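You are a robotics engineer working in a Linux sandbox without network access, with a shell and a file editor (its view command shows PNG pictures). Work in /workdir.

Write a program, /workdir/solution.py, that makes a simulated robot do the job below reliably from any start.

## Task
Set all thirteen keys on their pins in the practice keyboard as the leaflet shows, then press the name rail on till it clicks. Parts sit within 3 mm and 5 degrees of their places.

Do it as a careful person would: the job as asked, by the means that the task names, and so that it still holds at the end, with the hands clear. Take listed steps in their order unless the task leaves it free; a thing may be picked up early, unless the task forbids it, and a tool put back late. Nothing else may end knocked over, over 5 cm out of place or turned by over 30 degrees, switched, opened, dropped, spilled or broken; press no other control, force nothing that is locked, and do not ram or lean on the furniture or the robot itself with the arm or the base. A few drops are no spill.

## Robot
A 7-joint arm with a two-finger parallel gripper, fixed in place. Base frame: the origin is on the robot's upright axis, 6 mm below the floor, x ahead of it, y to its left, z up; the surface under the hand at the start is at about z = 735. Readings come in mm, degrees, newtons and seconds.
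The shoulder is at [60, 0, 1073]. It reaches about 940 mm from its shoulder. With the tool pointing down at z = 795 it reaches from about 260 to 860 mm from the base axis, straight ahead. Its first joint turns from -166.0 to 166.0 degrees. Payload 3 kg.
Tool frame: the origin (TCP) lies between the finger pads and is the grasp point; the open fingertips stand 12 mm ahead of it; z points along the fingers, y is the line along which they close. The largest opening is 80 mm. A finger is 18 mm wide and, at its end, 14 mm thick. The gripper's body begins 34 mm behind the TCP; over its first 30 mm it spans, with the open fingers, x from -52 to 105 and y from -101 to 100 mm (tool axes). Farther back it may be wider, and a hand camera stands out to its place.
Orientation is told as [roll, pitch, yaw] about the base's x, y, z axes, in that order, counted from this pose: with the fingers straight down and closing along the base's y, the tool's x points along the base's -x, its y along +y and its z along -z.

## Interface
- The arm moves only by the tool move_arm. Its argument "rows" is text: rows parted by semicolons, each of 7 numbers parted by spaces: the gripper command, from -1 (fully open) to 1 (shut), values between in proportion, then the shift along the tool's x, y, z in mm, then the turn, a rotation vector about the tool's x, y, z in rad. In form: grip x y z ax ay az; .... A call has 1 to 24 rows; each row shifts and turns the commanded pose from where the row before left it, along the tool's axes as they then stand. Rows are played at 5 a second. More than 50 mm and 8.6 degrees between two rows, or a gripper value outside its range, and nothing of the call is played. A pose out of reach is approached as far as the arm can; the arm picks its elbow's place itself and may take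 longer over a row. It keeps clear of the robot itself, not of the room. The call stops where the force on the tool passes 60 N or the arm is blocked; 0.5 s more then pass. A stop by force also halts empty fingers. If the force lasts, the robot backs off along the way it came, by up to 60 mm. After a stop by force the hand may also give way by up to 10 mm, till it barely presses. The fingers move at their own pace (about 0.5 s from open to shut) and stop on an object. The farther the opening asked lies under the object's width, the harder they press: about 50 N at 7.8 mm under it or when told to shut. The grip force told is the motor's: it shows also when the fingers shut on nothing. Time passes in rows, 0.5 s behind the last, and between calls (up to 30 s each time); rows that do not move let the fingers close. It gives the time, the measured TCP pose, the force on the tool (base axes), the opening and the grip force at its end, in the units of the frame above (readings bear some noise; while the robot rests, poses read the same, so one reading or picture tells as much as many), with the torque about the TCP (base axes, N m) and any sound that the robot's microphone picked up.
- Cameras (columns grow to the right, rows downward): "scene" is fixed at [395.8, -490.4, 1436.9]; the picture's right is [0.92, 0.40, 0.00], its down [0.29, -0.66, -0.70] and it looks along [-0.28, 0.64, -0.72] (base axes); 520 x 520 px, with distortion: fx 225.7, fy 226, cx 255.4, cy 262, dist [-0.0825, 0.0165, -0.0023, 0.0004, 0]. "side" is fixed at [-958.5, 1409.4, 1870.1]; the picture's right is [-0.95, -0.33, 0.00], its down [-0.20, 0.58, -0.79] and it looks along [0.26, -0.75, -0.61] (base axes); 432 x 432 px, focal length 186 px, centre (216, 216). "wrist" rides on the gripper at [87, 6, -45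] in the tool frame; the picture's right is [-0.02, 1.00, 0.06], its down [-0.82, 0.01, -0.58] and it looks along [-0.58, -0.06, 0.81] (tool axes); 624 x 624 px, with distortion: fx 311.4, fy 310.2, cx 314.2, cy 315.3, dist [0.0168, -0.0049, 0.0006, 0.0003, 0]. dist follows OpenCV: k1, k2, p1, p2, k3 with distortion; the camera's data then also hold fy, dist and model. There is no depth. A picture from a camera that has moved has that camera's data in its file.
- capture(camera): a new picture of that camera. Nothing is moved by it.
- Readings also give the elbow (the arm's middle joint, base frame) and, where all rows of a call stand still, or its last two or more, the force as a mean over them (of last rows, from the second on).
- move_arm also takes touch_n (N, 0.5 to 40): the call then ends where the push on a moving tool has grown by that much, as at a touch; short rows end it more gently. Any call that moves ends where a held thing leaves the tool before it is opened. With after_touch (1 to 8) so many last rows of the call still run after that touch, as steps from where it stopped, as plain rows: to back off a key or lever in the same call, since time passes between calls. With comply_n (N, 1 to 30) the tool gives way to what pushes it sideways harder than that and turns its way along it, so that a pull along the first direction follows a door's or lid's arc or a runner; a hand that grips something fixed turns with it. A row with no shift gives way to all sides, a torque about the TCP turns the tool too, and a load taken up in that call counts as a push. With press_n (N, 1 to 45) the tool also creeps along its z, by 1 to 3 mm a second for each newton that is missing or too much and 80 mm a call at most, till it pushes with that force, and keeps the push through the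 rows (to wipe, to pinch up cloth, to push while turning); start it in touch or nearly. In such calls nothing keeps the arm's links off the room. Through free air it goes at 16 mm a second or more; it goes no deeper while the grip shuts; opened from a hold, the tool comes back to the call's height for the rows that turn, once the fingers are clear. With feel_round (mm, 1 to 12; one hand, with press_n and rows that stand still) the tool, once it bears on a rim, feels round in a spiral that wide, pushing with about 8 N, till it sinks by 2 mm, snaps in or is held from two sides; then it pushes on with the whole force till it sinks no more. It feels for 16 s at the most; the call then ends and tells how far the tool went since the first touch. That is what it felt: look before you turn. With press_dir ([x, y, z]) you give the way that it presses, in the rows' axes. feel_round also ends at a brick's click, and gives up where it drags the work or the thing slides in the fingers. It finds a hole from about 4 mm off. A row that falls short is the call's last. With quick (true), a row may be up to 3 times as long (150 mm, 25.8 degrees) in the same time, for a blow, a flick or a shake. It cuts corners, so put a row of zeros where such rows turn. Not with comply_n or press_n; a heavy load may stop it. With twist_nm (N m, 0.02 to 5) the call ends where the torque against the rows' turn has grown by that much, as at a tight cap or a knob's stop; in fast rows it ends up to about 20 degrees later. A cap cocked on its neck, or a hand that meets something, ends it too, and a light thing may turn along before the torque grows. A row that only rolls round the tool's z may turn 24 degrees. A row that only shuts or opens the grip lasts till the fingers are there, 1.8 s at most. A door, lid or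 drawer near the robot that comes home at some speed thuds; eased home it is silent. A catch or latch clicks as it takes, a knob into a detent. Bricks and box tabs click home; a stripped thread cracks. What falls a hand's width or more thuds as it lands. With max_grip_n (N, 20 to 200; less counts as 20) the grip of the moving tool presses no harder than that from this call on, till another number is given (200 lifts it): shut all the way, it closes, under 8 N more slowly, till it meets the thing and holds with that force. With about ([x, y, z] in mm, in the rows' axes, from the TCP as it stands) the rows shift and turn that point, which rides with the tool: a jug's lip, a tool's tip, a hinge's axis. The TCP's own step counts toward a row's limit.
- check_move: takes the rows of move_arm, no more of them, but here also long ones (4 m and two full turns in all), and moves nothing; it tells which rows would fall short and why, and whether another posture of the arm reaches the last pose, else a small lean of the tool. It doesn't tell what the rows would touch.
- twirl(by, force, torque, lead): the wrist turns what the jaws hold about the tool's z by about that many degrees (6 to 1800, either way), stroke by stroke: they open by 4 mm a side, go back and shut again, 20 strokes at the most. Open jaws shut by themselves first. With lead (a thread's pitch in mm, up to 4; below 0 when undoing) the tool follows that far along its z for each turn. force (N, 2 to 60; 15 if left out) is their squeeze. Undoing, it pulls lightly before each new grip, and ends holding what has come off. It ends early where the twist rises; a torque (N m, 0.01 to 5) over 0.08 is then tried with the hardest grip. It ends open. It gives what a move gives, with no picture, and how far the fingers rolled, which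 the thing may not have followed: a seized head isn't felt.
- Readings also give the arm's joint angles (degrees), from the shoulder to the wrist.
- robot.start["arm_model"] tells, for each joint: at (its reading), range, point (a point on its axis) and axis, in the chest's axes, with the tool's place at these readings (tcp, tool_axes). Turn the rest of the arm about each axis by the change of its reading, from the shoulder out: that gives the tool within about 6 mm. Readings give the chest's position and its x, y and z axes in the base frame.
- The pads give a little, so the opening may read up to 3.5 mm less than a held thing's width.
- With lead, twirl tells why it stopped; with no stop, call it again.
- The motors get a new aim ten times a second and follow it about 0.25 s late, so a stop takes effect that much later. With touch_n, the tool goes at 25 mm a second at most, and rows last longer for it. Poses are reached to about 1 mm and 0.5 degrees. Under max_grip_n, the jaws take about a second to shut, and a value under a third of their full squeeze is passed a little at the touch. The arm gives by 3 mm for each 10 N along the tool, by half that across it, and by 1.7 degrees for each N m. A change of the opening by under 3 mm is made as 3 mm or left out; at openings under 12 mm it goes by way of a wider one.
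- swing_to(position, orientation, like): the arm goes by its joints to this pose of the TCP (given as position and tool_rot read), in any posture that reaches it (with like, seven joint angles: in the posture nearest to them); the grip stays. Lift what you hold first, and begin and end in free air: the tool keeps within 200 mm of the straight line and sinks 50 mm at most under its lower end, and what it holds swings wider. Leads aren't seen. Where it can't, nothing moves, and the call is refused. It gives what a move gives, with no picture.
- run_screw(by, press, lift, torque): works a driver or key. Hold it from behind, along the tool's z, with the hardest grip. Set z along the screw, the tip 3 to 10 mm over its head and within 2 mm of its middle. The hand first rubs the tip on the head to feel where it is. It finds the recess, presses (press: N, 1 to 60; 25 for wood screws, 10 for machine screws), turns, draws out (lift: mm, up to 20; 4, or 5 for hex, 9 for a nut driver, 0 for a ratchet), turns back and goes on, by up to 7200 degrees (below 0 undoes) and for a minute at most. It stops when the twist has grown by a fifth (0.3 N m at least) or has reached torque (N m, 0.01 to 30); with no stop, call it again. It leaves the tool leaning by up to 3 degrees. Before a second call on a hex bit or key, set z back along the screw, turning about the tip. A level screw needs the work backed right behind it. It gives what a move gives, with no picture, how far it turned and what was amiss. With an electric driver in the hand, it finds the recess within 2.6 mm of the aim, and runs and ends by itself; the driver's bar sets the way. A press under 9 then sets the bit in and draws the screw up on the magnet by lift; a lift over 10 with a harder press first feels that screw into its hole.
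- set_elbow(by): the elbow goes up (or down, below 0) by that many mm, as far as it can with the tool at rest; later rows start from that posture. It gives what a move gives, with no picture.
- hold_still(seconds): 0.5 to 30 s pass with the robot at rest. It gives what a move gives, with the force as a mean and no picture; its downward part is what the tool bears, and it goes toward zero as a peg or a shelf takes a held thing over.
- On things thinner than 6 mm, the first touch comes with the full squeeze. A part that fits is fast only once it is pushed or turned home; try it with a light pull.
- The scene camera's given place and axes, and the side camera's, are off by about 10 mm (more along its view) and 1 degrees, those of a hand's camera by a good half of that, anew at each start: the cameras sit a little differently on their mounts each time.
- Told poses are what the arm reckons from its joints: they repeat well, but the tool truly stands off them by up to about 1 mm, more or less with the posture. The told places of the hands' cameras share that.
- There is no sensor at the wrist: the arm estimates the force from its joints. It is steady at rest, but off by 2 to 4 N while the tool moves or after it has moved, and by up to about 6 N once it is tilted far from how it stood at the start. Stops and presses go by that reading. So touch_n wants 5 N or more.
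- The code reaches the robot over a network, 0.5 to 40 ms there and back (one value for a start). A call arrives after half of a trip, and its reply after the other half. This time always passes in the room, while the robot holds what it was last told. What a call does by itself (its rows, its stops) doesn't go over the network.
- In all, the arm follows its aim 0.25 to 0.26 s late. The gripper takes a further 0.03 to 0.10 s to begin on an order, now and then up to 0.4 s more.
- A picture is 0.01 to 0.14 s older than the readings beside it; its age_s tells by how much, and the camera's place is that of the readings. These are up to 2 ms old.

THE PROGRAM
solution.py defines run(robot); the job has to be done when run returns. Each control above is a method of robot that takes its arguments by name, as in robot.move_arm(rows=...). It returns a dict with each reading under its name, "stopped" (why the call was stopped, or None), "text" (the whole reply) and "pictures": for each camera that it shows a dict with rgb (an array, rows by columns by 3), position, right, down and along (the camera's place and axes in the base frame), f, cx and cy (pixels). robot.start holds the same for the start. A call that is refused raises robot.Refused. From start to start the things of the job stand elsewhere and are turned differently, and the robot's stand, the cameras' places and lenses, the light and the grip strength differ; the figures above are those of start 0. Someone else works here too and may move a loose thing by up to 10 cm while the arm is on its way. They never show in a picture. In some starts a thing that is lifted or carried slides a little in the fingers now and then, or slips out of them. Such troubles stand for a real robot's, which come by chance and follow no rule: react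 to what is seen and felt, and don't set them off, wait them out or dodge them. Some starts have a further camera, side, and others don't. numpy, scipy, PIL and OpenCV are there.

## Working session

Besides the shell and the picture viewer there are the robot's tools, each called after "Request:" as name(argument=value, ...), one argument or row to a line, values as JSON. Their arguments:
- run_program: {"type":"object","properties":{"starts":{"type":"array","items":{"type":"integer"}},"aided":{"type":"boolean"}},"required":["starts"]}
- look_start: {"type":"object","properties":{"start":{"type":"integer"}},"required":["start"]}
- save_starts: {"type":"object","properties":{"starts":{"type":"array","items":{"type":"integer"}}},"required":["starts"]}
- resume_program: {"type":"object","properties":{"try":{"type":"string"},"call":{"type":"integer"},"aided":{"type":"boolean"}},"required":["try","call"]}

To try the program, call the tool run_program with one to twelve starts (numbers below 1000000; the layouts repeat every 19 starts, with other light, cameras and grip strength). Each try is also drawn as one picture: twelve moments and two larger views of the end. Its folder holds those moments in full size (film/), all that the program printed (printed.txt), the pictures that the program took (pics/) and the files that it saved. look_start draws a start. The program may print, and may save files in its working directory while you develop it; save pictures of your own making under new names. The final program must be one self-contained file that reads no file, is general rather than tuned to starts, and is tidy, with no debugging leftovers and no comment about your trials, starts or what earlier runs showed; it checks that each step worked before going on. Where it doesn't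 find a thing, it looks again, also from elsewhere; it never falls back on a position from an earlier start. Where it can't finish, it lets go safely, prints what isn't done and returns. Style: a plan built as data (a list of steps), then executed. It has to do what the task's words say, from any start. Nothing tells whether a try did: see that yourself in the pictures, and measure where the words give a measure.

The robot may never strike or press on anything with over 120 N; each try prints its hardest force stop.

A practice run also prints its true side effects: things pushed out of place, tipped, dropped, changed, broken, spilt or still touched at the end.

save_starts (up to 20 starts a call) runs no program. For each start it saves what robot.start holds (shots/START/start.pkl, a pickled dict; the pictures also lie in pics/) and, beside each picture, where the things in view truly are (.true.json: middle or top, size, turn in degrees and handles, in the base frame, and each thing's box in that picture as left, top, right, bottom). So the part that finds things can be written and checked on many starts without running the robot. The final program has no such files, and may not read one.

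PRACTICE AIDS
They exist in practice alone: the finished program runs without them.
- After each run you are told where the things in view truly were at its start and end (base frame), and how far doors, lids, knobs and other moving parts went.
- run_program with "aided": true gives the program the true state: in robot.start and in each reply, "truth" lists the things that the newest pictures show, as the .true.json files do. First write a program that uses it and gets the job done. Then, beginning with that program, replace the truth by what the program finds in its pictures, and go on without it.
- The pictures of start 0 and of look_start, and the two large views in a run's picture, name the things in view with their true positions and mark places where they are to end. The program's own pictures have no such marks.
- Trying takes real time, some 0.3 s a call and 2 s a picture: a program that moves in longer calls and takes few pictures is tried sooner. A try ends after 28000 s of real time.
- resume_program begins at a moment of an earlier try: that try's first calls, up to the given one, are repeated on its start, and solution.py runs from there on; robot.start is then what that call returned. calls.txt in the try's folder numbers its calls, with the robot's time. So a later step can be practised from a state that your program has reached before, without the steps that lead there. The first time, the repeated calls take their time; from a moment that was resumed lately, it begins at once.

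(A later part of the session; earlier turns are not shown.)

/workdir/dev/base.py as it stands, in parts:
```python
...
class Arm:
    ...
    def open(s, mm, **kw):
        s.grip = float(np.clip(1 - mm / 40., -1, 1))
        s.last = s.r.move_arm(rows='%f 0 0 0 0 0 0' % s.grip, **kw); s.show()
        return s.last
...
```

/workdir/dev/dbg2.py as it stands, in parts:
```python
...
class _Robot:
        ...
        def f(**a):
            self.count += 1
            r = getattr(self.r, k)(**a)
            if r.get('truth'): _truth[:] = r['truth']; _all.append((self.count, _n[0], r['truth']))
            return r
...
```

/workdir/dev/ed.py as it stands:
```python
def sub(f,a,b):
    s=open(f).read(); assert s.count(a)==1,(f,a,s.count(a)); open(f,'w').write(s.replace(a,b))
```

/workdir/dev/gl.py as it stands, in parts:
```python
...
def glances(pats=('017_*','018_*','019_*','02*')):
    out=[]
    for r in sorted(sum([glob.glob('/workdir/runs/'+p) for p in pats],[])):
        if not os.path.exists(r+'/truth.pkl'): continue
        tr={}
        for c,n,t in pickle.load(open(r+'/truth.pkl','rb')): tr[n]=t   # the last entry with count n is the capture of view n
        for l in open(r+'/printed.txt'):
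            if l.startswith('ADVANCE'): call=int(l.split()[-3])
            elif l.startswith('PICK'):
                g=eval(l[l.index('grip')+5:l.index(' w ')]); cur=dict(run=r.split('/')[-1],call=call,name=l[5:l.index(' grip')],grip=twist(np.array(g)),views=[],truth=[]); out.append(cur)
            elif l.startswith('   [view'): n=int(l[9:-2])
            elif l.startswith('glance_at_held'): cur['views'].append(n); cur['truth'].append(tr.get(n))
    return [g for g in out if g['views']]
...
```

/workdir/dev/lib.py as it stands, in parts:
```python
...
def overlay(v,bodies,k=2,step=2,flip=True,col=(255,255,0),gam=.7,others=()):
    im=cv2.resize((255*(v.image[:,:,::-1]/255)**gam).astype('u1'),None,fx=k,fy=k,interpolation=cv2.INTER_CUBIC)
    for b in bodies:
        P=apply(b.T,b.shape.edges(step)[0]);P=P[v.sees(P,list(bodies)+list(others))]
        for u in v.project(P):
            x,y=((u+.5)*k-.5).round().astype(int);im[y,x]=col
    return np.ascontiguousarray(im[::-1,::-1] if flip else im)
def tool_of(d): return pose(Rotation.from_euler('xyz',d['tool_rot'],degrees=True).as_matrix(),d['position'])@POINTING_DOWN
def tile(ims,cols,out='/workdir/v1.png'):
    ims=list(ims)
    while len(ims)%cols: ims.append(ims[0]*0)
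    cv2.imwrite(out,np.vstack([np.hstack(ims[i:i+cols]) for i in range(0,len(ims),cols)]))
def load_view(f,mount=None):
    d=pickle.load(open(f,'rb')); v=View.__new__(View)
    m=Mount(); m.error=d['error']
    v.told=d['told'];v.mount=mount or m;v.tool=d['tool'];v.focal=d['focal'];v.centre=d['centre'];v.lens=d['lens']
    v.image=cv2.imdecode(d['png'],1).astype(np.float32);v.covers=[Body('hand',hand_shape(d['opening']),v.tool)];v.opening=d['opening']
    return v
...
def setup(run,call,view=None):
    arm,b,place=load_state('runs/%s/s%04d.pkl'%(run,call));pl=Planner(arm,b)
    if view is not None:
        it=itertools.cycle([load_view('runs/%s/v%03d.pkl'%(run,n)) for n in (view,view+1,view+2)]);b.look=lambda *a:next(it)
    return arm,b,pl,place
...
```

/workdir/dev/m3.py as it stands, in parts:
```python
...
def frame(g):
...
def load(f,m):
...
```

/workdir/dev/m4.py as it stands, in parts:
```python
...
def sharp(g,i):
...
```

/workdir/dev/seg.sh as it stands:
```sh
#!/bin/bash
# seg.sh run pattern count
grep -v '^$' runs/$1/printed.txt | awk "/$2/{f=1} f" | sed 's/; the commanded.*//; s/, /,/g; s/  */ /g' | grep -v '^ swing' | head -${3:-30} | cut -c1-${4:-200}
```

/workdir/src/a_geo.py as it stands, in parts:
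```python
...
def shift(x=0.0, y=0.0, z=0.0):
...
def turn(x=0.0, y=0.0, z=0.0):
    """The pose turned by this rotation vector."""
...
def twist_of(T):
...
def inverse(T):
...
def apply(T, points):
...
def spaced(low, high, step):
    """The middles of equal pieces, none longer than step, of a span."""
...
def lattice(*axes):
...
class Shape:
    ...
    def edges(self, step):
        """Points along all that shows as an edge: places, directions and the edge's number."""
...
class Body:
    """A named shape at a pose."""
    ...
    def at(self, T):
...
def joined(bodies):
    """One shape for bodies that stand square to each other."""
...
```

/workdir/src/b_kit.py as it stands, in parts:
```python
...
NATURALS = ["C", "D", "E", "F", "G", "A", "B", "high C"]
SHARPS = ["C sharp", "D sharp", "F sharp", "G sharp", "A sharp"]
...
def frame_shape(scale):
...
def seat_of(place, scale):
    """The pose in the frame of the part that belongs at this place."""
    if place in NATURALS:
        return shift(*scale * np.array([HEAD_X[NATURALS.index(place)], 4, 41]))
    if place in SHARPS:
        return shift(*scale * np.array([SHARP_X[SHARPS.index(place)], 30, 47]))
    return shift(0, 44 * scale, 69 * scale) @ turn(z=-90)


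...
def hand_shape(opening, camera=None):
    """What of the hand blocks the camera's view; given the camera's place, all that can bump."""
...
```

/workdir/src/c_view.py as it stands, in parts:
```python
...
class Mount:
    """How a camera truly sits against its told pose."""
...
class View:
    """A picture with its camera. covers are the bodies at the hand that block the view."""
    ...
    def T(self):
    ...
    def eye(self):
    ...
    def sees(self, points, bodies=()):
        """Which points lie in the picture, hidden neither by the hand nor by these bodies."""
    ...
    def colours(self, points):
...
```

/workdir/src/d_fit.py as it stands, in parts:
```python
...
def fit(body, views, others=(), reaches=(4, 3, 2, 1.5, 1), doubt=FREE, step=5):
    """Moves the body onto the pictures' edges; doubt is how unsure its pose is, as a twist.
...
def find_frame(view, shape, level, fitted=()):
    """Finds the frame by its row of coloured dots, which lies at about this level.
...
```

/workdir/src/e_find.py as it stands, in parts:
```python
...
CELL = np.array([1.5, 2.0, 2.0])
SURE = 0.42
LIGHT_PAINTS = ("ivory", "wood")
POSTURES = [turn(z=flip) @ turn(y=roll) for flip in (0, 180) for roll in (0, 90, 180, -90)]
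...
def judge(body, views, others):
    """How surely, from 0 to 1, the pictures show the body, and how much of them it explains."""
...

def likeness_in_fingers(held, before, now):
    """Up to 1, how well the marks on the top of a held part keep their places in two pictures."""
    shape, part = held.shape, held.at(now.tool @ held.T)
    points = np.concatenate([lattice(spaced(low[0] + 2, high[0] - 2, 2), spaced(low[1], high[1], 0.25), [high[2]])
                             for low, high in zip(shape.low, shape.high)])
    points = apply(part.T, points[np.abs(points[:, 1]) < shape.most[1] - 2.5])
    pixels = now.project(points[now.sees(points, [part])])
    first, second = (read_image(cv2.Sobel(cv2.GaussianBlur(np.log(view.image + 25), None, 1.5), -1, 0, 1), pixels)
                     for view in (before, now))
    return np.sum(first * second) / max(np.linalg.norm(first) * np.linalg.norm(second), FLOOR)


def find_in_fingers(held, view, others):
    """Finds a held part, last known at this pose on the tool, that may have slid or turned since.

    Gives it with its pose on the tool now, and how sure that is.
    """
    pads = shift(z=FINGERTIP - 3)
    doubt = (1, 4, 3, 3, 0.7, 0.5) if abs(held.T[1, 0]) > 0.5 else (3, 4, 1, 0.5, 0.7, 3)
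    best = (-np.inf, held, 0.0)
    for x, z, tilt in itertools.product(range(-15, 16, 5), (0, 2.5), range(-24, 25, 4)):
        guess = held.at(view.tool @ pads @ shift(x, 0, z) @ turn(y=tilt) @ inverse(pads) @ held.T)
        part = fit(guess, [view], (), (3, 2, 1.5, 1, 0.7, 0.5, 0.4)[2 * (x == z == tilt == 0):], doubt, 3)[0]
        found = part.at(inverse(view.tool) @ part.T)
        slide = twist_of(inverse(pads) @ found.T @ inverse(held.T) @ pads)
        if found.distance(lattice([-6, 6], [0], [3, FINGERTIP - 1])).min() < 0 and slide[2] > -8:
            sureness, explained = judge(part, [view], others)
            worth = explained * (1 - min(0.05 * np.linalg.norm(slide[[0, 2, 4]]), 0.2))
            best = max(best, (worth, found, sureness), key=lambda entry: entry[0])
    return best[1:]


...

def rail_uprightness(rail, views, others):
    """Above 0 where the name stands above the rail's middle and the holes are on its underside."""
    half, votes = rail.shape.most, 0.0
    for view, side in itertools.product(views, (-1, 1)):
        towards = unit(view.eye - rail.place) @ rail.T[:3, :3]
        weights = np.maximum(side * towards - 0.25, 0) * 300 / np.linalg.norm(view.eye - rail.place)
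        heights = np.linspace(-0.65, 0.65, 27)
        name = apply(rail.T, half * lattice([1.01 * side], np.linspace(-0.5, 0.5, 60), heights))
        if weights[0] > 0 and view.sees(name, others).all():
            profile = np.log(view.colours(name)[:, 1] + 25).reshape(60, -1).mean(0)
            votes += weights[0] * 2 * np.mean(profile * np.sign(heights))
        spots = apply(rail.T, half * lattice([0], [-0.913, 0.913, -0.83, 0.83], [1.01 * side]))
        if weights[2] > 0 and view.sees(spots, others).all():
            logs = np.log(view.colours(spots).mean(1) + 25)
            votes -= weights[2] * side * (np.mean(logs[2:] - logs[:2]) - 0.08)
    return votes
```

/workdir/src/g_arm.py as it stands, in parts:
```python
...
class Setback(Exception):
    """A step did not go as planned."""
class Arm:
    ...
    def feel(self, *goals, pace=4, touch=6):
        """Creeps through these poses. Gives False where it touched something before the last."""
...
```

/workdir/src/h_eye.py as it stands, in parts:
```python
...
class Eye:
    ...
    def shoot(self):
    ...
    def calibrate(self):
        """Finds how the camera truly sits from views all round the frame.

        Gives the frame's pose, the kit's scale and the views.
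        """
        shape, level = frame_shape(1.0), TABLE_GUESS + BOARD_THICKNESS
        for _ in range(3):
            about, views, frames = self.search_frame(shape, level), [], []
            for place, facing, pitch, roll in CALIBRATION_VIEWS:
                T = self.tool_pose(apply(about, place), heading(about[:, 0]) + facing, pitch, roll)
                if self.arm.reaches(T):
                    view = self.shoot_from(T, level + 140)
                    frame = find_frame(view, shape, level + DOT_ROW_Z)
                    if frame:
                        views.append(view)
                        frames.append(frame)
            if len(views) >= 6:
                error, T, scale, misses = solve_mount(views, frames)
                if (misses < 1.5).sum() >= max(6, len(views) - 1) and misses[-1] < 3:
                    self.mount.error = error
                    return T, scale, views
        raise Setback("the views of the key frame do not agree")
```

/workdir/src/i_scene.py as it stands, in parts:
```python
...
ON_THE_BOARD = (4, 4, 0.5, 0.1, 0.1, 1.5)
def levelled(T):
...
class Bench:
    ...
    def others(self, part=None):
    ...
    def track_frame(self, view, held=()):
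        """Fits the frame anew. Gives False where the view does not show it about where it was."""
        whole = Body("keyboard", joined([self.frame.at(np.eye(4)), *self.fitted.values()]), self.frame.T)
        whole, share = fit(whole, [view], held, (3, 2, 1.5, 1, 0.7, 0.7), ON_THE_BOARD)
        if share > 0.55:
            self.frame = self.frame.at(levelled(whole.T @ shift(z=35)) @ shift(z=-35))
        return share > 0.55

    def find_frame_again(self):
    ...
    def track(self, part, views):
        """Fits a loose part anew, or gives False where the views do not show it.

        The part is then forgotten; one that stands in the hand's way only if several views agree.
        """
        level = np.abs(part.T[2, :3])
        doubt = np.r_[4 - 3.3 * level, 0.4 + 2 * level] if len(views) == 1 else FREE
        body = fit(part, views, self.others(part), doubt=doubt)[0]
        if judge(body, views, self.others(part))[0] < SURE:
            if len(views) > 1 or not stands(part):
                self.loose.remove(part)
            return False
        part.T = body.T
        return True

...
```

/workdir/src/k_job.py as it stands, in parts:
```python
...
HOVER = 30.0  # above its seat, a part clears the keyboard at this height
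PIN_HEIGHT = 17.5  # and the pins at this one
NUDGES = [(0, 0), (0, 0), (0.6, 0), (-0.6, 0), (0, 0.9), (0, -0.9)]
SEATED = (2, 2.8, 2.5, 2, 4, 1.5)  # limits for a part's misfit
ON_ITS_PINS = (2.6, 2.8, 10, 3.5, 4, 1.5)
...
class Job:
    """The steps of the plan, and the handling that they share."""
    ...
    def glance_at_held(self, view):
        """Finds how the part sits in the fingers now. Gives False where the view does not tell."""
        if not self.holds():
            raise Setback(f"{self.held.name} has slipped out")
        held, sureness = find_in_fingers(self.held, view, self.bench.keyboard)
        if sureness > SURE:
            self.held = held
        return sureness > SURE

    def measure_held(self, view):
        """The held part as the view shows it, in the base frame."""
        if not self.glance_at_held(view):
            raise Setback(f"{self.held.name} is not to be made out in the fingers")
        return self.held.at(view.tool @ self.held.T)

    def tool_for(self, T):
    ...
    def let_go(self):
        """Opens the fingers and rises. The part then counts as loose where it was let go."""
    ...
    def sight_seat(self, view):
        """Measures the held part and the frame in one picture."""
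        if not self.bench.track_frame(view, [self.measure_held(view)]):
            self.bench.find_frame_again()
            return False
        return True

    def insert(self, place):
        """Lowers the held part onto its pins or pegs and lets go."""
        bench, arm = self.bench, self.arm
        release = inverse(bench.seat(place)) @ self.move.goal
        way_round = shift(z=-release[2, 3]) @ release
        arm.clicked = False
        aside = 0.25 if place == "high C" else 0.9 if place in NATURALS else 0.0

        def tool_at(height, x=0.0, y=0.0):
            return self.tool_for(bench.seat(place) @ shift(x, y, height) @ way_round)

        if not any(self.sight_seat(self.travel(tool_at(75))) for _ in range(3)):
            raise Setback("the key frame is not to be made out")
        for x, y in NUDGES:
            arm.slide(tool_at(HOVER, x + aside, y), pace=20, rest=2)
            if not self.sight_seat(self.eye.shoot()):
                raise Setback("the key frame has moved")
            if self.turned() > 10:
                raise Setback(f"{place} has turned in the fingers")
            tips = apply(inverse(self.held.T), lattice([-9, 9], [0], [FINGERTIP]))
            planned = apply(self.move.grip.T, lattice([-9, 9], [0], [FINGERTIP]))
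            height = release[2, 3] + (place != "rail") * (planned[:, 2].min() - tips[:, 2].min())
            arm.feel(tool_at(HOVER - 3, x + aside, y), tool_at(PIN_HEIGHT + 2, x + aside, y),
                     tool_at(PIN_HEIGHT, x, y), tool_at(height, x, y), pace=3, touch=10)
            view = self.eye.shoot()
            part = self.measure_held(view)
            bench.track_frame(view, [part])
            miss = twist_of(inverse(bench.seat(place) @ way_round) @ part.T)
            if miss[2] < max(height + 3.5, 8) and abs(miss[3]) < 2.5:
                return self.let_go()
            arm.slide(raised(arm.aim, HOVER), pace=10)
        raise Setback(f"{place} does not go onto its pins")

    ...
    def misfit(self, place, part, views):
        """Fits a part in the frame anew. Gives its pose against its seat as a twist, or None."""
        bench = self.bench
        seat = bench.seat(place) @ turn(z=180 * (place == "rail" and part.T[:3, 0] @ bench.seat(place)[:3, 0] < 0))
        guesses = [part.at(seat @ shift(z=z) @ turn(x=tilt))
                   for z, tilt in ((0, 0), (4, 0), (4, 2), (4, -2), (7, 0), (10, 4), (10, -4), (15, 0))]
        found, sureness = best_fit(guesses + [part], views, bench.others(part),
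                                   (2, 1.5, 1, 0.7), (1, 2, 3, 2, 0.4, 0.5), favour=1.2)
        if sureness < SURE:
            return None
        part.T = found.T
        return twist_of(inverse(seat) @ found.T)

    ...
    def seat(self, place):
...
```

```bash
cd /workdir && python3 - <<'E'
exec(open('dev/ed.py').read())
s=open('src/e_find.py').read()
a=s.index('def likeness_in_fingers'); b=s.index('def find_in_fingers(')
open('src/e_find.py','w').write(s[:a]+s[b:])
sub('src/e_find.py',"SURE = 0.42\n","SURE, LIKELY, POSSIBLE = 0.42, 0.35, 0.25  # how well a fit must be borne out, by how much is known before\n")
sub('src/e_find.py',"slide[[0, 2, 4]]), 0.2))","slide[[0, 2, 4]]), 0.25))")
sub('src/i_scene.py',"self.others(part))[0] < SURE:","self.others(part))[0] < (SURE if len(views) > 1 else POSSIBLE):")
sub('src/b_kit.py',"shift(0, 44 * scale, 69 * scale)","shift(0, 43.5 * scale, 69 * scale)")
k='src/k_job.py'
sub(k,"NUDGES = [(0, 0), (0, 0), (0.6, 0), (-0.6, 0), (0, 0.9), (0, -0.9)]\n",
"""KEY_NUDGES = [(0, 0), (0, 0), (0.6, 0), (-0.6, 0), (0, 0.9), (0, -0.9)]
RAIL_NUDGES = [(0, 0), (0, -1.2), (0, 1.2), (1.2, 0), (-1.2, 0), (0, -2.2), (0, 2.2)]
""")
sub(k,'''        if sureness > SURE:
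            self.held = held
        return sureness > SURE

    def measure_held(self, view):
        """The held part as the view shows it, in the base frame."""
        if not self.glance_at_held(view):
            raise Setback(f"{self.held.name} is not to be made out in the fingers")
        return self.held.at(view.tool @ self.held.T)
''','''        if sureness > LIKELY:
            self.held = held
        return sureness > LIKELY
''')
sub(k,'''        """Measures the held part and the frame in one picture."""
        if not self.bench.track_frame(view, [self.measure_held(view)]):
            self.bench.find_frame_again()
            return False
        return True
''','''        """Measures the held part and the frame in one picture."""
        if not self.glance_at_held(view):
            raise Setback(f"{self.held.name} is not to be made out in the fingers")
        if not self.bench.track_frame(view, [self.held.at(view.tool @ self.held.T)]):
            self.bench.find_frame_again()
            return False
        return True

    def lies_level(self, seat, height):
        """Whether a picture shows the held part level, and no higher than this above the seat."""
        if not self.glance_at_held(self.eye.shoot()):
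            return False
        miss = twist_of(inverse(seat) @ self.arm.pose @ self.held.T)
        return miss[2] < height and abs(miss[3]) < 2
''')
sub(k,'''        for x, y in NUDGES:
''','''        unhindered = None  # the part on the tool before a descent on which nothing was felt
        for x, y in RAIL_NUDGES if place == "rail" else KEY_NUDGES:
''')
sub(k,'''            arm.feel(tool_at(HOVER - 3, x + aside, y), tool_at(PIN_HEIGHT + 2, x + aside, y),
                     tool_at(PIN_HEIGHT, x, y), tool_at(height, x, y), pace=3, touch=10)
            view = self.eye.shoot()
            part = self.measure_held(view)
            bench.track_frame(view, [part])
            miss = twist_of(inverse(bench.seat(place) @ way_round) @ part.T)
            if miss[2] < max(height + 3.5, 8) and abs(miss[3]) < 2.5:
                return self.let_go()
''','''            held = self.held
            free = arm.feel(tool_at(HOVER - 3, x + aside, y), tool_at(PIN_HEIGHT + 2, x + aside, y),
                            tool_at(PIN_HEIGHT, x, y), tool_at(height, x, y), pace=3, touch=10)
            proven = free and unhindered and np.abs(twist_of(inverse(unhindered.T) @ held.T)).max() < 1.5
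            if proven or self.lies_level(bench.seat(place) @ way_round, max(height + 2.5, 8)):
                return self.let_go()
            self.held, unhindered = held, free and held
''')
import glob,collections,re
H=collections.defaultdict(list)
for r in sorted(glob.glob('runs/019_*')+glob.glob('runs/020_*')):
    k=9
    for l in open(r+'/printed.txt'):
        w=l.split(); n=r[6:].replace('_start','.')
        if l.startswith('PICK'): k=0
        elif l.startswith('track '):
            if k>=2 and float(w[-1])>.25: H['multi',w[1] if w[1] in('sharp','rail') else 'nat'].append((float(w[-1]),n))
            k+=1 if 'True' in l else 9
        elif l.startswith(('glance','take')): k=9
        elif l.startswith('inspect'): H['inspect','sharp' if w[2]=='sharp' else 'rail' if w[1]=='rail' else 'nat'].append((float(w[w.index('sure')+1]),n))
        elif l.startswith('track_frame'): H['frame',].append((float(w[-1]),n))
for k in sorted(H): print(k,len(H[k]),' '.join('%.2f(%s)'%x for x in sorted(set(H[k]))[:7]))
E
```

```text
('frame',) 1361 0.61(20.41) 0.62(20.41) 0.63(20.41) 0.64(20.41) 0.65(20.41) 0.66(20.41) 0.67(20.41)
('inspect', 'nat') 250 0.56(20.41) 0.59(20.41) 0.64(20.41) 0.65(20.41) 0.66(19.27) 0.66(20.41) 0.67(20.41)
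('inspect', 'rail') 30 0.53(20.41) 0.54(20.41) 0.56(20.47) 0.57(20.47) 0.58(20.42) 0.59(19.34) 0.59(20.39)
('inspect', 'sharp') 154 0.45(20.41) 0.46(20.41) 0.46(20.47) 0.47(20.42) 0.48(20.47) 0.49(20.47) 0.50(20.47)
('multi', 'nat') 184 0.31(19.36) 0.38(19.35) 0.39(19.35) 0.41(19.35) 0.42(19.35) 0.43(19.36) 0.44(19.36)
('multi', 'rail') 60 0.55(19.34) 0.58(19.35) 0.59(19.34) 0.59(19.35) 0.60(19.31) 0.60(19.35) 0.61(19.27)
('multi', 'sharp') 214 0.36(19.36) 0.43(19.36) 0.48(19.34) 0.52(19.27) 0.54(19.31) 0.54(19.33) 0.54(19.34)
```

```bash
cd /workdir && cat > /tmp/a.py <<'E'
exec(open('dev/gl.py').read())
from multiprocessing import Pool
cv2.setNumThreads(1)
def one(r):
    rng=np.random.default_rng(0); run=r.split('/')[-1]; out=[]; fr=[]; done=set()
    for l in open(r+'/printed.txt'):
        if l.startswith('ADVANCE'): call=int(l.split()[-3])
        elif l.startswith('   [view'): n=int(l[9:-2])
        elif l.startswith('inspect') and call not in done:
            done.add(call); arm,b,pl,place=setup(run,call)
            if place not in ('D','A','high C','C sharp','F sharp','G sharp'): continue
            nm='sharp' if place in SHARPS else place
            b.fitted[place]=Body(nm,b.shapes[nm],seat_of(place,b.scale)); b.loose=[]
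            vs=[load_view('%s/v%03d.pkl'%(r,k)) for k in (n-1,n)]
            b.track_frame(vs[1]); j=Job.__new__(Job); j.bench=b
            nxt=(NATURALS+SHARPS)[(NATURALS+SHARPS).index(place)+1]; nm='sharp' if nxt in SHARPS else nxt
            p=Body(nm,b.shapes[nm],b.seat(nxt)); globals()['SURE']=0
            m=j.misfit(nxt,p,vs); out.append((nm=='sharp',judge(p,vs,b.others(p))[0],(np.abs(m)<SEATED).all()))
            whole=Body('k',joined([b.frame.at(np.eye(4)),*b.fitted.values()]),b.frame.T)
            for k in range(8):
                a=rng.uniform(0,6.28); d=rng.uniform(4,30); T=b.frame.T@shift(d*np.cos(a),d*np.sin(a))@turn(z=rng.normal()*2)
                w,s=fit(whole.at(T),[vs[1]],(),(3,2,1.5,1,.7,.7),ON_THE_BOARD)
                if np.abs(twist_of(inverse(b.frame.T)@w.T)).max()>1.5: fr.append(s)
    return out,fr
with Pool(2) as P: A=P.map(one,sorted(glob.glob('runs/020_*')),1)
o=np.array(sum([a[0] for a in A],[]),float); fr=sum([a[1] for a in A],[])
for k in (0,1):
    q=o[o[:,0]==k]; print('empty seat',k,len(q),np.percentile(q[:,1],[10,50,90,100]),'seated:',np.sort(q[q[:,2]>0,1])[-8:])
print('frame',len(fr),np.percentile(fr,[10,50,90,95,98,100]))
E
OMP_NUM_THREADS=1 python3 /tmp/a.py 2>&1 | tail -12; python3 - <<'E'
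exec(open('/workdir/dev/lib.py').read())
tile([overlay(load_view('/workdir/runs/020_start41/v%03d.pkl'%n),[],k=1,gam=1) for n in (119,125)],2)
E
```

```text
empty seat 0 16 [0.13 0.17 0.21 0.23] seated: [0.23]
empty seat 1 32 [0.34 0.39 0.45 0.47] seated: [0.39 0.4  0.4  0.41 0.43 0.43 0.43 0.47]
frame 378 [0.15 0.25 0.48 0.55 0.59 0.62]
```

View /workdir/v1.png

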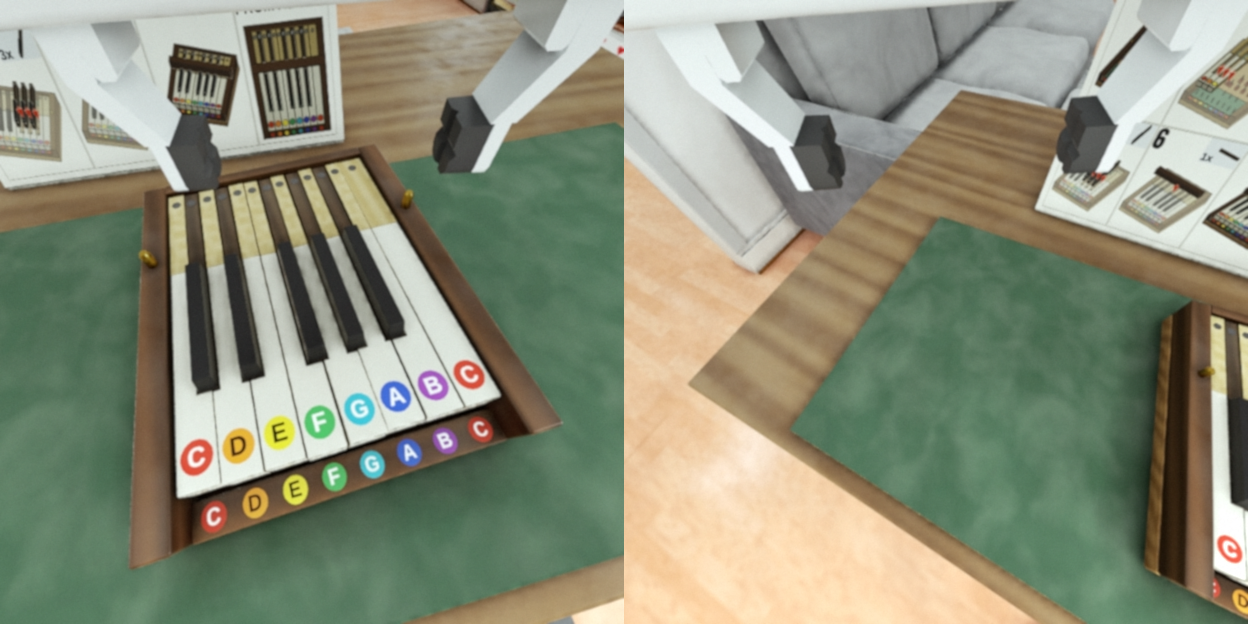

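```bash
cd /workdir && cat > /tmp/a.py <<'E'
exec(open('dev/gl.py').read())
from multiprocessing import Pool
cv2.setNumThreads(1)
def one(n):
    s=pickle.load(open('shots/%d/start.pkl'%n,'rb')); v=View(s['pictures']['wrist'],Mount()); v.covers=[Body('hand',hand_shape(80.),tool_of(s))]
    f=find_frame(v,frame_shape(1.),744+32)
    if not f: return None
    P=apply(f.T,f.shape.edges(5)[0])
    return round(fit(f,[v],(),(1,.7,.7))[1],2),n,round(v.sees(P).mean(),1),int(np.linalg.norm(f.place-v.eye))
with Pool(2) as P: A=sorted(filter(None,P.map(one,range(100))))
print(len(A),' '.join('%d:%.2f/%.1f/%d'%(a[1],a[0],*a[2:]) for a in A[:22]),A[len(A)//2],[a for a in A if a[1]==41])
T=collections.defaultdict(list)
for r in sorted(glob.glob('runs/020_*')+glob.glob('runs/019_*')):
    run=r.split('/')[-1]; done=set()
    for l in open(r+'/printed.txt'):
        if l.startswith('ADVANCE'): call=int(l.split()[-3])
        elif l.startswith('   [view'): n=int(l[9:-2])
        elif l.startswith('inspect') and call not in done and 'sharp' in l[:20]:
            done.add(call); arm,b,pl,place=setup(run,call)
            if place not in SHARPS: continue
            vs=[load_view('%s/v%03d.pkl'%(r,k)) for k in (n-1,n)]
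            for k,pl_ in enumerate(SHARPS[SHARPS.index(place):][:2]):
                pts=apply(b.seat(pl_),b.scale*lattice([-4,4],np.arange(-80,-5,10),[16])).reshape(2,-1,3)
                T[k].append(max(v.colours(pts).mean((1,2)).max() for v in vs)/b.grey)
for k in T: print(k,len(T[k]),np.percentile(T[k],[0,5,50,95,100]))
E
OMP_NUM_THREADS=1 python3 /tmp/a.py 2>&1 | tail -12
```

```text
67 29:0.52/0.7/514 44:0.63/1.0/435 9:0.65/1.0/487 41:0.65/1.0/430 69:0.67/1.0/481 28:0.68/1.0/505 21:0.69/1.0/414 51:0.69/1.0/481 84:0.69/1.0/516 3:0.70/0.9/397 94:0.70/1.0/538 2:0.71/1.0/342 23:0.71/1.0/534 54:0.71/0.9/388 34:0.72/0.7/518 68:0.72/1.0/514 24:0.73/1.0/509 52:0.74/1.0/486 5:0.75/1.0/406 86:0.75/0.8/579 91:0.75/1.0/571 4:0.76/1.0/437 (0.78, 66, np.float64(1.0), 392) [(0.65, 41, np.float64(1.0), 430)]
0 79 [0.22 0.26 0.34 0.45 0.59]
1 64 [1.19 1.27 1.53 1.69 1.78]
```

```bash
cd /workdir && python3 - <<'E'
exec(open('dev/ed.py').read())
sub('src/e_find.py','''def rail_uprightness(''','''def cap_brightness(sharp, views):
    """How light a sharp's cap looks at its lightest side. An empty slot has like edges, but not its black."""
    low, high = sharp.shape.low[-1], sharp.shape.high[-1]
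    sides = apply(sharp.T, lattice([low[0] + 1.5, high[0] - 1.5], spaced(low[1], high[1], 10), [high[2] - 1]))
    return max(view.colours(sides).reshape(2, -1).mean(1).max() for view in views)


def rail_uprightness(''')
sub('src/k_job.py',"        if sureness < SURE:\n","        if sureness < LIKELY or place in SHARPS and cap_brightness(found, views) > 0.9 * bench.grey:\n")
sub('src/i_scene.py','''        whole, share = fit(whole, [view], held, (3, 2, 1.5, 1, 0.7, 0.7), ON_THE_BOARD)
        if share > 0.55:
            self.frame = self.frame.at(levelled(whole.T @ shift(z=35)) @ shift(z=-35))
        return share > 0.55
''','''        for _ in range(3):
            before = whole.corners
            whole, share = fit(whole, [view], held, (3, 2, 1.5, 1, 0.7, 0.7), ON_THE_BOARD)
            if np.abs(whole.corners - before).max() < 1.5:
                break
        if share > 0.48:
            self.frame = self.frame.at(levelled(whole.T @ shift(z=35)) @ shift(z=-35))
        return share > 0.48
''')
E
dev/build.sh dev/dbg.py dev/dbg2.py; dev/seg.sh 020_start42 'ADVANCE G call 210' 40 150 | grep -E 'PICK|glance|G:'
```

```text
PICK G grip [-7.5,95.7,0.0,-41.8,100.8,-100.8] w 21.6 d 15.0 cost 1.2 op 30.6 polar [-41. 400. 753. -51. 35. 28.] goal [400.0,20.0,117.7,69.3,69.3,69.
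glance_at_held True [-6.59 0. 2.15 0.25 2.28 -0.15] sure 0.58 (3.6s)
G: G has turned in the fingers
glance_at_held True [-6.26 -0.1 1.94 0.26 2.09 -0.11] sure 0.59 (9.8s)
glance_at_held True [-6.8 -0.11 -1.01 0.33 2.07 -0.02] sure 0.56 (2.7s)
```

Request:
run_program(
  starts=[31,44,69,28,51,84,43,45],
  aided=true,
)

```text
start 31: the program ran to its end; ended at 852 s after 538 calls; force stops 0; side effects: none; picture: runs/021_start31/film.png
truly, at the start (base frame, mm): key frame middle [302.0, 413.0, 779.0], turned -56.0 degrees; red dot key middle [480.0, 219.0, 755.0], turned -52.0 degrees; orange dot key middle [143.0, 651.0, 755.0], turned -52.0 degrees; yellow dot key middle [425.0, 288.0, 755.0], turned 128.0 degrees; green dot key middle [245.0, 550.0, 755.0], turned 120.0 degrees; teal dot key middle [623.0, 2.0, 747.0], turned -28.0 degrees; blue dot key middle [509.0, 181.0, 755.0], turned -52.0 degrees; purple dot key middle [89.0, 720.0, 755.0], turned -52.0 degrees; wide red dot key middle [171.0, 614.0, 755.0], turned -52.0 degrees; sharp key middle [197.0, 564.0, 761.0], turned 119.0 degrees; sharp key middle [462.0, 262.0, 761.0], turned 133.0 degrees; sharp key middle [116.0, 686.0, 761.0], turned -52.0 degrees; sharp key middle [536.0, 148.0, 761.0], turned -52.0 degrees; sharp key middle [188.0, 280.0, 761.0], turned 26.0 degrees; name rail middle [357.0, 112.0, 758.0], turned 125.0 degrees; keyboard project board middle [298.0, 395.0, 740.0], turned -52.0 degrees
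truly, at the end (base frame, mm): key frame middle [302.0, 413.0, 779.0], turned -56.0 degrees; red dot key middle [262.0, 482.0, 784.0], turned -56.0 degrees; orange dot key middle [274.0, 463.0, 784.0], turned -56.0 degrees; yellow dot key middle [286.0, 444.0, 784.0], turned -56.0 degrees; green dot key middle [299.0, 425.0, 784.0], turned -56.0 degrees; teal dot key middle [313.0, 407.0, 784.0], turned -56.0 degrees; blue dot key middle [325.0, 388.0, 784.0], turned -56.0 degrees; purple dot key middle [338.0, 369.0, 784.0], turned -56.0 degrees; wide red dot key middle [350.0, 350.0, 784.0], turned -56.0 degrees; sharp key middle [287.0, 488.0, 790.0], turned -57.0 degrees; sharp key middle [340.0, 411.0, 790.0], turned -56.0 degrees; sharp key middle [302.0, 466.0, 790.0], turned -56.0 degrees; sharp key middle [324.0, 432.0, 790.0], turned -56.0 degrees; sharp key middle [354.0, 389.0, 790.0], turned -56.0 degrees; name rail middle [338.0, 437.0, 813.0], turned -56.0 degrees; keyboard project board middle [298.0, 395.0, 740.0], turned -52.0 degrees

start 44: the program ran to its end; ended at 812 s after 498 calls; force stops 0; side effects: none; picture: runs/021_start44/film.png
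truly, at the start (base frame, mm): key frame middle [379.0, 468.0, 765.0], turned -57.0 degrees; red dot key middle [532.0, 250.0, 742.0], turned -56.0 degrees; orange dot key middle [220.0, 711.0, 742.0], turned -56.0 degrees; yellow dot key middle [285.0, 587.0, 742.0], turned -59.0 degrees; green dot key middle [472.0, 331.0, 742.0], turned -63.0 degrees; teal dot key middle [608.0, 137.0, 742.0], turned -56.0 degrees; blue dot key middle [559.0, 210.0, 742.0], turned -56.0 degrees; purple dot key middle [170.0, 785.0, 742.0], turned -56.0 degrees; wide red dot key middle [247.0, 672.0, 742.0], turned -56.0 degrees; sharp key middle [273.0, 635.0, 748.0], turned 124.0 degrees; sharp key middle [507.0, 288.0, 748.0], turned 124.0 degrees; sharp key middle [196.0, 749.0, 748.0], turned -56.0 degrees; sharp key middle [584.0, 174.0, 748.0], turned -56.0 degrees; sharp key middle [246.0, 332.0, 748.0], turned 43.0 degrees; name rail middle [396.0, 150.0, 745.0], turned -40.0 degrees; keyboard project board middle [361.0, 442.0, 727.0], turned -56.0 degrees
truly, at the end (base frame, mm): key frame middle [379.0, 468.0, 765.0], turned -57.0 degrees; red dot key middle [340.0, 538.0, 771.0], turned -57.0 degrees; orange dot key middle [352.0, 519.0, 771.0], turned -57.0 degrees; yellow dot key middle [364.0, 500.0, 771.0], turned -57.0 degrees; green dot key middle [377.0, 480.0, 771.0], turned -57.0 degrees; teal dot key middle [389.0, 461.0, 771.0], turned -57.0 degrees; blue dot key middle [402.0, 442.0, 771.0], turned -57.0 degrees; purple dot key middle [415.0, 423.0, 771.0], turned -57.0 degrees; wide red dot key middle [427.0, 402.0, 771.0], turned -57.0 degrees; sharp key middle [365.0, 544.0, 777.0], turned -58.0 degrees; sharp key middle [402.0, 487.0, 777.0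], turned -57.0 degrees; sharp key middle [381.0, 521.0, 777.0], turned -57.0 degrees; sharp key middle [417.0, 465.0, 777.0], turned -57.0 degrees; sharp key middle [431.0, 442.0, 777.0], turned -57.0 degrees; name rail middle [416.0, 492.0, 800.0], turned -57.0 degrees; keyboard project board middle [361.0, 442.0, 727.0], turned -56.0 degrees

start 69: the program ran to its end; ended at 1273 s after 772 calls; force stops 0; side effects: none; picture: runs/021_start69/film.png
truly, at the start (base frame, mm): key frame middle [302.0, 413.0, 779.0], turned -56.0 degrees; red dot key middle [480.0, 219.0, 755.0], turned -52.0 degrees; orange dot key middle [143.0, 651.0, 755.0], turned -52.0 degrees; yellow dot key middle [425.0, 288.0, 755.0], turned 128.0 degrees; green dot key middle [245.0, 550.0, 755.0], turned 120.0 degrees; teal dot key middle [623.0, 2.0, 747.0], turned -28.0 degrees; blue dot key middle [509.0, 181.0, 755.0], turned -52.0 degrees; purple dot key middle [88.0, 720.0, 755.0], turned -52.0 degrees; wide red dot key middle [171.0, 614.0, 755.0], turned -52.0 degrees; sharp key middle [197.0, 564.0, 761.0], turned 119.0 degrees; sharp key middle [462.0, 262.0, 761.0], turned 133.0 degrees; sharp key middle [116.0, 686.0, 761.0], turned -52.0 degrees; sharp key middle [536.0, 148.0, 761.0], turned -52.0 degrees; sharp key middle [188.0, 280.0, 761.0], turned 26.0 degrees; name rail middle [357.0, 112.0, 758.0], turned 125.0 degrees; keyboard project board middle [298.0, 395.0, 740.0], turned -52.0 degrees
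truly, at the end (base frame, mm): key frame middle [302.0, 414.0, 779.0], turned -56.0 degrees; red dot key middle [262.0, 482.0, 784.0], turned -56.0 degrees; orange dot key middle [275.0, 463.0, 784.0], turned -56.0 degrees; yellow dot key middle [287.0, 444.0, 784.0], turned -56.0 degrees; green dot key middle [299.0, 425.0, 784.0], turned -56.0 degrees; teal dot key middle [313.0, 406.0, 784.0], turned -56.0 degrees; blue dot key middle [325.0, 388.0, 784.0], turned -56.0 degrees; purple dot key middle [338.0, 369.0, 784.0], turned -56.0 degrees; wide red dot key middle [351.0, 350.0, 784.0], turned -56.0 degrees; sharp key middle [303.0, 466.0, 790.0], turned -56.0 degrees; sharp key middle [339.0, 411.0, 790.0], turned -56.0 degrees; sharp key middle [287.0, 489.0, 790.0], turned -56.0 degrees; sharp key middle [325.0, 432.0, 790.0], turned -56.0 degrees; sharp key middle [354.0, 390.0, 790.0], turned -56.0 degrees; name rail middle [338.0, 437.0, 813.0], turned -56.0 degrees; keyboard project board middle [298.0, 395.0, 740.0], turned -52.0 degrees

start 28: the program ran to its end; ended at 784 s after 482 calls; force stops 0; side effects: none; picture: runs/021_start28/film.png
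truly, at the start (base frame, mm): key frame middle [541.0, 66.0, 771.0], turned -103.0 degrees; red dot key middle [500.0, -180.0, 748.0], turned -98.0 degrees; orange dot key middle [576.0, 373.0, 748.0], turned -98.0 degrees; yellow dot key middle [515.0, -99.0, 748.0], turned 77.0 degrees; green dot key middle [564.0, 221.0, 748.0], turned 81.0 degrees; teal dot key middle [486.0, -382.0, 745.0], turned -112.0 degrees; blue dot key middle [493.0, -229.0, 748.0], turned -98.0 degrees; purple dot key middle [542.0, 546.0, 740.0], turned -93.0 degrees; wide red dot key middle [569.0, 326.0, 748.0], turned -98.0 degrees; sharp key middle [552.0, 267.0, 754.0], turned 81.0 degrees; sharp key middle [493.0, -133.0, 754.0], turned 82.0 degrees; sharp key middle [583.0, 418.0, 754.0], turned -98.0 degrees; sharp key middle [488.0, -272.0, 754.0], turned -98.0 degrees; sharp key middle [403.0, 221.0, 754.0], turned -9.0 degrees; name rail middle [349.0, -149.0, 751.0], turned 90.0 degrees; keyboard project board middle [500.0, 78.0, 734.0], turned -98.0 degrees
truly, at the end (base frame, mm): key frame middle [541.0, 66.0, 771.0], turned -103.0 degrees; red dot key middle [563.0, 141.0, 777.0], turned -103.0 degrees; orange dot key middle [558.0, 119.0, 777.0], turned -103.0 degrees; yellow dot key middle [552.0, 97.0, 777.0], turned -103.0 degrees; green dot key middle [548.0, 75.0, 777.0], turned -103.0 degrees; teal dot key middle [543.0, 54.0, 777.0], turned -103.0 degrees; blue dot key middle [538.0, 31.0, 777.0], turned -103.0 degrees; purple dot key middle [533.0, 10.0, 777.0], turned -103.0 degrees; wide red dot key middle [528.0, -12.0, 777.0], turned -103.0 degrees; sharp key middle [585.0, 127.0, 783.0], turned -103.0 degrees; sharp key middle [570.0, 62.0,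 783.0], turned -103.0 degrees; sharp key middle [578.0, 101.0, 783.0], turned -103.0 degrees; sharp key middle [565.0, 37.0, 783.0], turned -103.0 degrees; sharp key middle [559.0, 12.0, 783.0], turned -103.0 degrees; name rail middle [582.0, 56.0, 805.0], turned 77.0 degrees; keyboard project board middle [501.0, 78.0, 734.0], turned -98.0 degrees

start 51: the program ran to its end; ended at 742 s after 461 calls; force stops 0; side effects: none; picture: runs/021_start51/film.png
truly, at the start (base frame, mm): key frame middle [527.0, 354.0, 769.0], turned -66.0 degrees; red dot key middle [596.0, 100.0, 745.0], turned -78.0 degrees; orange dot key middle [472.0, 662.0, 745.0], turned -78.0 degrees; yellow dot key middle [607.0, 52.0, 745.0], turned -77.0 degrees; green dot key middle [433.0, 45.0, 745.0], turned 13.0 degrees; teal dot key middle [627.0, -37.0, 745.0], turned -78.0 degrees; blue dot key middle [585.0, 194.0, 745.0], turned -73.0 degrees; purple dot key middle [452.0, 752.0, 745.0], turned -78.0 degrees; wide red dot key middle [482.0, 614.0, 745.0], turned -78.0 degrees; sharp key middle [493.0, 569.0, 751.0], turned 102.0 degrees; sharp key middle [595.0, 158.0, 751.0], turned 107.0 degrees; sharp key middle [463.0, 707.0, 751.0], turned -78.0 degrees; sharp key middle [618.0, 7.0, 751.0], turned -78.0 degrees; sharp key middle [364.0, 296.0, 751.0], turned 14.0 degrees; name rail middle [494.0, 530.0, 748.0], turned 14.0 degrees; keyboard project board middle [508.0, 350.0, 730.0], turned -78.0 degrees
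truly, at the end (base frame, mm): key frame middle [527.0, 354.0, 769.0], turned -66.0 degrees; red dot key middle [498.0, 429.0, 775.0], turned -66.0 degrees; orange dot key middle [508.0, 408.0, 775.0], turned -66.0 degrees; yellow dot key middle [517.0, 387.0, 775.0], turned -66.0 degrees; green dot key middle [526.0, 366.0, 775.0], turned -66.0 degrees; teal dot key middle [536.0, 345.0, 775.0], turned -66.0 degrees; blue dot key middle [546.0, 324.0, 775.0], turned -66.0 degrees; purple dot key middle [555.0, 303.0, 775.0], turned -65.0 degrees; wide red dot key middle [564.0, 282.0, 775.0], turned -65.0 degrees; sharp key middle [576.0, 321.0, 781.0], turned -66.0 degrees; sharp key middle [552.0, 369.0, 781.0], turned -65.0 degrees; sharp key middle [524.0, 431.0, 781.0], turned -66.0 degrees; sharp key middle [536.0, 406.0, 781.0], turned -65.0 degrees; sharp key middle [564.0, 345.0, 781.0], turned -66.0 degrees; name rail middle [567.0, 372.0, 803.0], turned -66.0 degrees; keyboard project board middle [508.0, 350.0, 730.0], turned -78.0 degrees

start 84: the program ran to its end; ended at 1836 s after 1123 calls; force stops 0; side effects: none; picture: runs/021_start84/film.png
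truly, at the start (base frame, mm): key frame middle [397.0, 537.0, 761.0], turned -42.0 degrees; red dot key middle [573.0, 336.0, 739.0], turned -48.0 degrees; orange dot key middle [204.0, 743.0, 739.0], turned -48.0 degrees; yellow dot key middle [503.0, 393.0, 739.0], turned 131.0 degrees; green dot key middle [302.0, 634.0, 739.0], turned -46.0 degrees; teal dot key middle [664.0, 236.0, 739.0], turned -48.0 degrees; blue dot key middle [606.0, 300.0, 739.0], turned -48.0 degrees; purple dot key middle [145.0, 809.0, 739.0], turned -48.0 degrees; wide red dot key middle [235.0, 709.0, 739.0], turned -48.0 degrees; sharp key middle [267.0, 657.0, 745.0], turned 128.0 degrees; sharp key middle [532.0, 361.0, 745.0], turned 129.0 degrees; sharp key middle [175.0, 777.0, 745.0], turned -48.0 degrees; sharp key middle [635.0, 269.0, 745.0], turned -48.0 degrees; sharp key middle [177.0, 491.0, 745.0], turned -153.0 degrees; name rail middle [537.0, 147.0, 739.0], turned -38.0 degrees; keyboard project board middle [380.0, 500.0, 724.0], turned -48.0 degrees
truly, at the end (base frame, mm): key frame middle [398.0, 537.0, 761.0], turned -42.0 degrees; red dot key middle [344.0, 592.0, 767.0], turned -42.0 degrees; orange dot key middle [360.0, 578.0, 767.0], turned -42.0 degrees; yellow dot key middle [376.0, 563.0, 767.0], turned -42.0 degrees; green dot key middle [392.0, 548.0, 767.0], turned -42.0 degrees; teal dot key middle [409.0, 533.0, 767.0], turned -42.0 degrees; blue dot key middle [425.0, 518.0, 767.0], turned -42.0 degrees; purple dot key middle [441.0, 504.0, 767.0], turned -42.0 degrees; wide red dot key middle [457.0, 490.0, 767.0], turned -42.0 degrees; sharp key middle [385.0, 586.0, 773.0], turned -42.0 degrees; sharp key middle [366.0, 604.0, 773.0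], turned -42.0 degrees; sharp key middle [414.0, 560.0, 773.0], turned -42.0 degrees; sharp key middle [432.0, 543.0, 773.0], turned -42.0 degrees; sharp key middle [451.0, 527.0, 773.0], turned -42.0 degrees; name rail middle [425.0, 568.0, 794.0], turned -42.0 degrees; keyboard project board middle [380.0, 500.0, 724.0], turned -48.0 degrees

start 43: the program ran to its end; ended at 873 s after 540 calls; force stops 0; side effects: none; picture: runs/021_start43/film.png
truly, at the start (base frame, mm): key frame middle [274.0, 562.0, 780.0], turned -43.0 degrees; red dot key middle [459.0, 387.0, 756.0], turned -43.0 degrees; orange dot key middle [50.0, 764.0, 756.0], turned -43.0 degrees; yellow dot key middle [138.0, 664.0, 756.0], turned -38.0 degrees; green dot key middle [395.0, 463.0, 756.0], turned 139.0 degrees; teal dot key middle [559.0, 294.0, 756.0], turned -43.0 degrees; blue dot key middle [495.0, 353.0, 756.0], turned -43.0 degrees; purple dot key middle [-15.0, 825.0, 756.0], turned -43.0 degrees; wide red dot key middle [85.0, 732.0, 756.0], turned -43.0 degrees; sharp key middle [119.0, 702.0, 762.0], turned 137.0 degrees; sharp key middle [426.0, 418.0, 762.0], turned 144.0 degrees; sharp key middle [18.0, 795.0, 762.0], turned -43.0 degrees; sharp key middle [527.0, 325.0, 762.0], turned -43.0 degrees; sharp key middle [156.0, 436.0, 762.0], turned 48.0 degrees; name rail middle [343.0, 238.0, 756.0], turned 148.0 degrees
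truly, at the end (base frame, mm): key frame middle [275.0, 563.0, 780.0], turned -43.0 degrees; red dot key middle [218.0, 621.0, 786.0], turned -43.0 degrees; orange dot key middle [235.0, 605.0, 786.0], turned -43.0 degrees; yellow dot key middle [252.0, 590.0, 786.0], turned -43.0 degrees; green dot key middle [269.0, 573.0, 786.0], turned -43.0 degrees; teal dot key middle [287.0, 558.0, 786.0], turned -43.0 degrees; blue dot key middle [304.0, 542.0, 786.0], turned -43.0 degrees; purple dot key middle [321.0, 526.0, 786.0], turned -43.0 degrees; wide red dot key middle [338.0, 510.0, 786.0], turned -43.0 degrees; sharp key middle [242.0, 634.0, 792.0], turned -42.0 degrees; sharp key middle [292.0, 587.0, 792.0], turned -43.0 degrees; sharp key middle [312.0, 569.0, 792.0], turned -42.0 degrees; sharp key middle [332.0, 550.0, 792.0], turned -43.0 degrees; sharp key middle [263.0, 615.0, 792.0], turned -42.0 degrees; name rail middle [305.0, 595.0, 815.0], turned 137.0 degrees; keyboard project board middle [249.0, 535.0, 741.0], turned -43.0 degrees

start 45: the program ran to its end; ended at 788 s after 480 calls; force stops 0; side effects: none; picture: runs/021_start45/film.png
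truly, at the start (base frame, mm): key frame middle [362.0, 449.0, 770.0], turned -55.0 degrees; red dot key middle [520.0, 252.0, 747.0], turned -52.0 degrees; orange dot key middle [165.0, 714.0, 747.0], turned 128.0 degrees; yellow dot key middle [364.0, 150.0, 747.0], turned 34.0 degrees; green dot key middle [254.0, 577.0, 747.0], turned 130.0 degrees; teal dot key middle [607.0, 138.0, 747.0], turned -52.0 degrees; blue dot key middle [476.0, 326.0, 747.0], turned -55.0 degrees; purple dot key middle [107.0, 789.0, 747.0], turned -52.0 degrees; wide red dot key middle [194.0, 675.0, 747.0], turned -52.0 degrees; sharp key middle [220.0, 635.0, 752.0], turned 127.0 degrees; sharp key middle [492.0, 290.0, 752.0], turned -52.0 degrees; sharp key middle [136.0, 753.0, 752.0], turned -52.0 degrees; sharp key middle [580.0, 176.0, 752.0], turned -52.0 degrees; sharp key middle [195.0, 398.0, 752.0], turned 43.0 degrees; name rail middle [552.0, 211.0, 750.0], turned 38.0 degrees
truly, at the end (base frame, mm): key frame middle [362.0, 449.0, 770.0], turned -55.0 degrees; red dot key middle [321.0, 516.0, 775.0], turned -55.0 degrees; orange dot key middle [333.0, 497.0, 775.0], turned -55.0 degrees; yellow dot key middle [346.0, 479.0, 775.0], turned -55.0 degrees; green dot key middle [360.0, 461.0, 775.0], turned -55.0 degrees; teal dot key middle [372.0, 443.0, 775.0], turned -55.0 degrees; blue dot key middle [385.0, 424.0, 775.0], turned -55.0 degrees; purple dot key middle [398.0, 406.0, 775.0], turned -55.0 degrees; wide red dot key middle [410.0, 387.0, 775.0], turned -55.0 degrees; sharp key middle [399.0, 448.0, 781.0], turned -55.0 degrees; sharp key middle [362.0, 501.0, 781.0], turned -55.0 degrees; sharp key middle [413.0, 426.0, 781.0], turned -55.0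 degrees; sharp key middle [347.0, 523.0, 781.0], turned -55.0 degrees; sharp key middle [384.0, 469.0, 781.0], turned -55.0 degrees; name rail middle [396.0, 473.0, 803.0], turned 125.0 degrees; keyboard project board middle [330.0, 443.0, 732.0], turned -52.0 degrees
```

```bash
cd /workdir && python3 dev/log2.py runs/021_*; cp -r src /tmp/src_021; for r in runs/021_*; do grep -c "touch_n': 10" $r/printed.txt; done | tr '\n' ' '
```

```text
== runs/021_start28
rail@441/117 press, END real 1436
== runs/021_start31
F@158/41 drag F | rail@498/128 press, END real 1432
== runs/021_start43
rail@427/115 stand rail | rail@462/122 lay rail | rail@496/129 press, END real 1532
== runs/021_start44
E@116/34 drag E | rail@459/126 press, END real 1411
== runs/021_start45
rail@435/118 press, END real 1470
== runs/021_start51
rail@420/118 press, END real 1348
== runs/021_start69
F@155/41 drag F | B@284/72 !the held thing left the tool | F#@425/107 !the held thing left the tool | rail@545/139 !rail has not come to rest on its seat, missing ['rail'], missing ['rail'] | rail@690/175 !rail has not come to rest on its seat | rail@733/187 press, END real 2050
== runs/021_start84
C@73/21 !the held thing left the tool | F@183/49 drag F | C#@359/98 !the held thing left the tool | C#@393/105 !C sharp has turned in the fingers | C#@449/118 !C sharp has turned in the fingers, missing ['sharp', 'sharp', 'sharp'] | C#@537/141 !no way to take hold of sharp | C#@569/149 !no way to take hold of sharp | C#@603/157 !no way to take hold of sharp, missing ['sharp', 'sharp', 'sharp'] | C#@673/175 !C sharp has turned in the fingers | C#@721/188 !C sharp has turned in the fingers | C#@777/201 !C sharp has turned in the fingers, missing ['sharp', 'sharp', 'rail'] | rail@1012/263 stand rail | rail@1045/270 lay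 rail | rail@1082/277 press, END real 2736
15 16 14 15 15 15 16 21 
```

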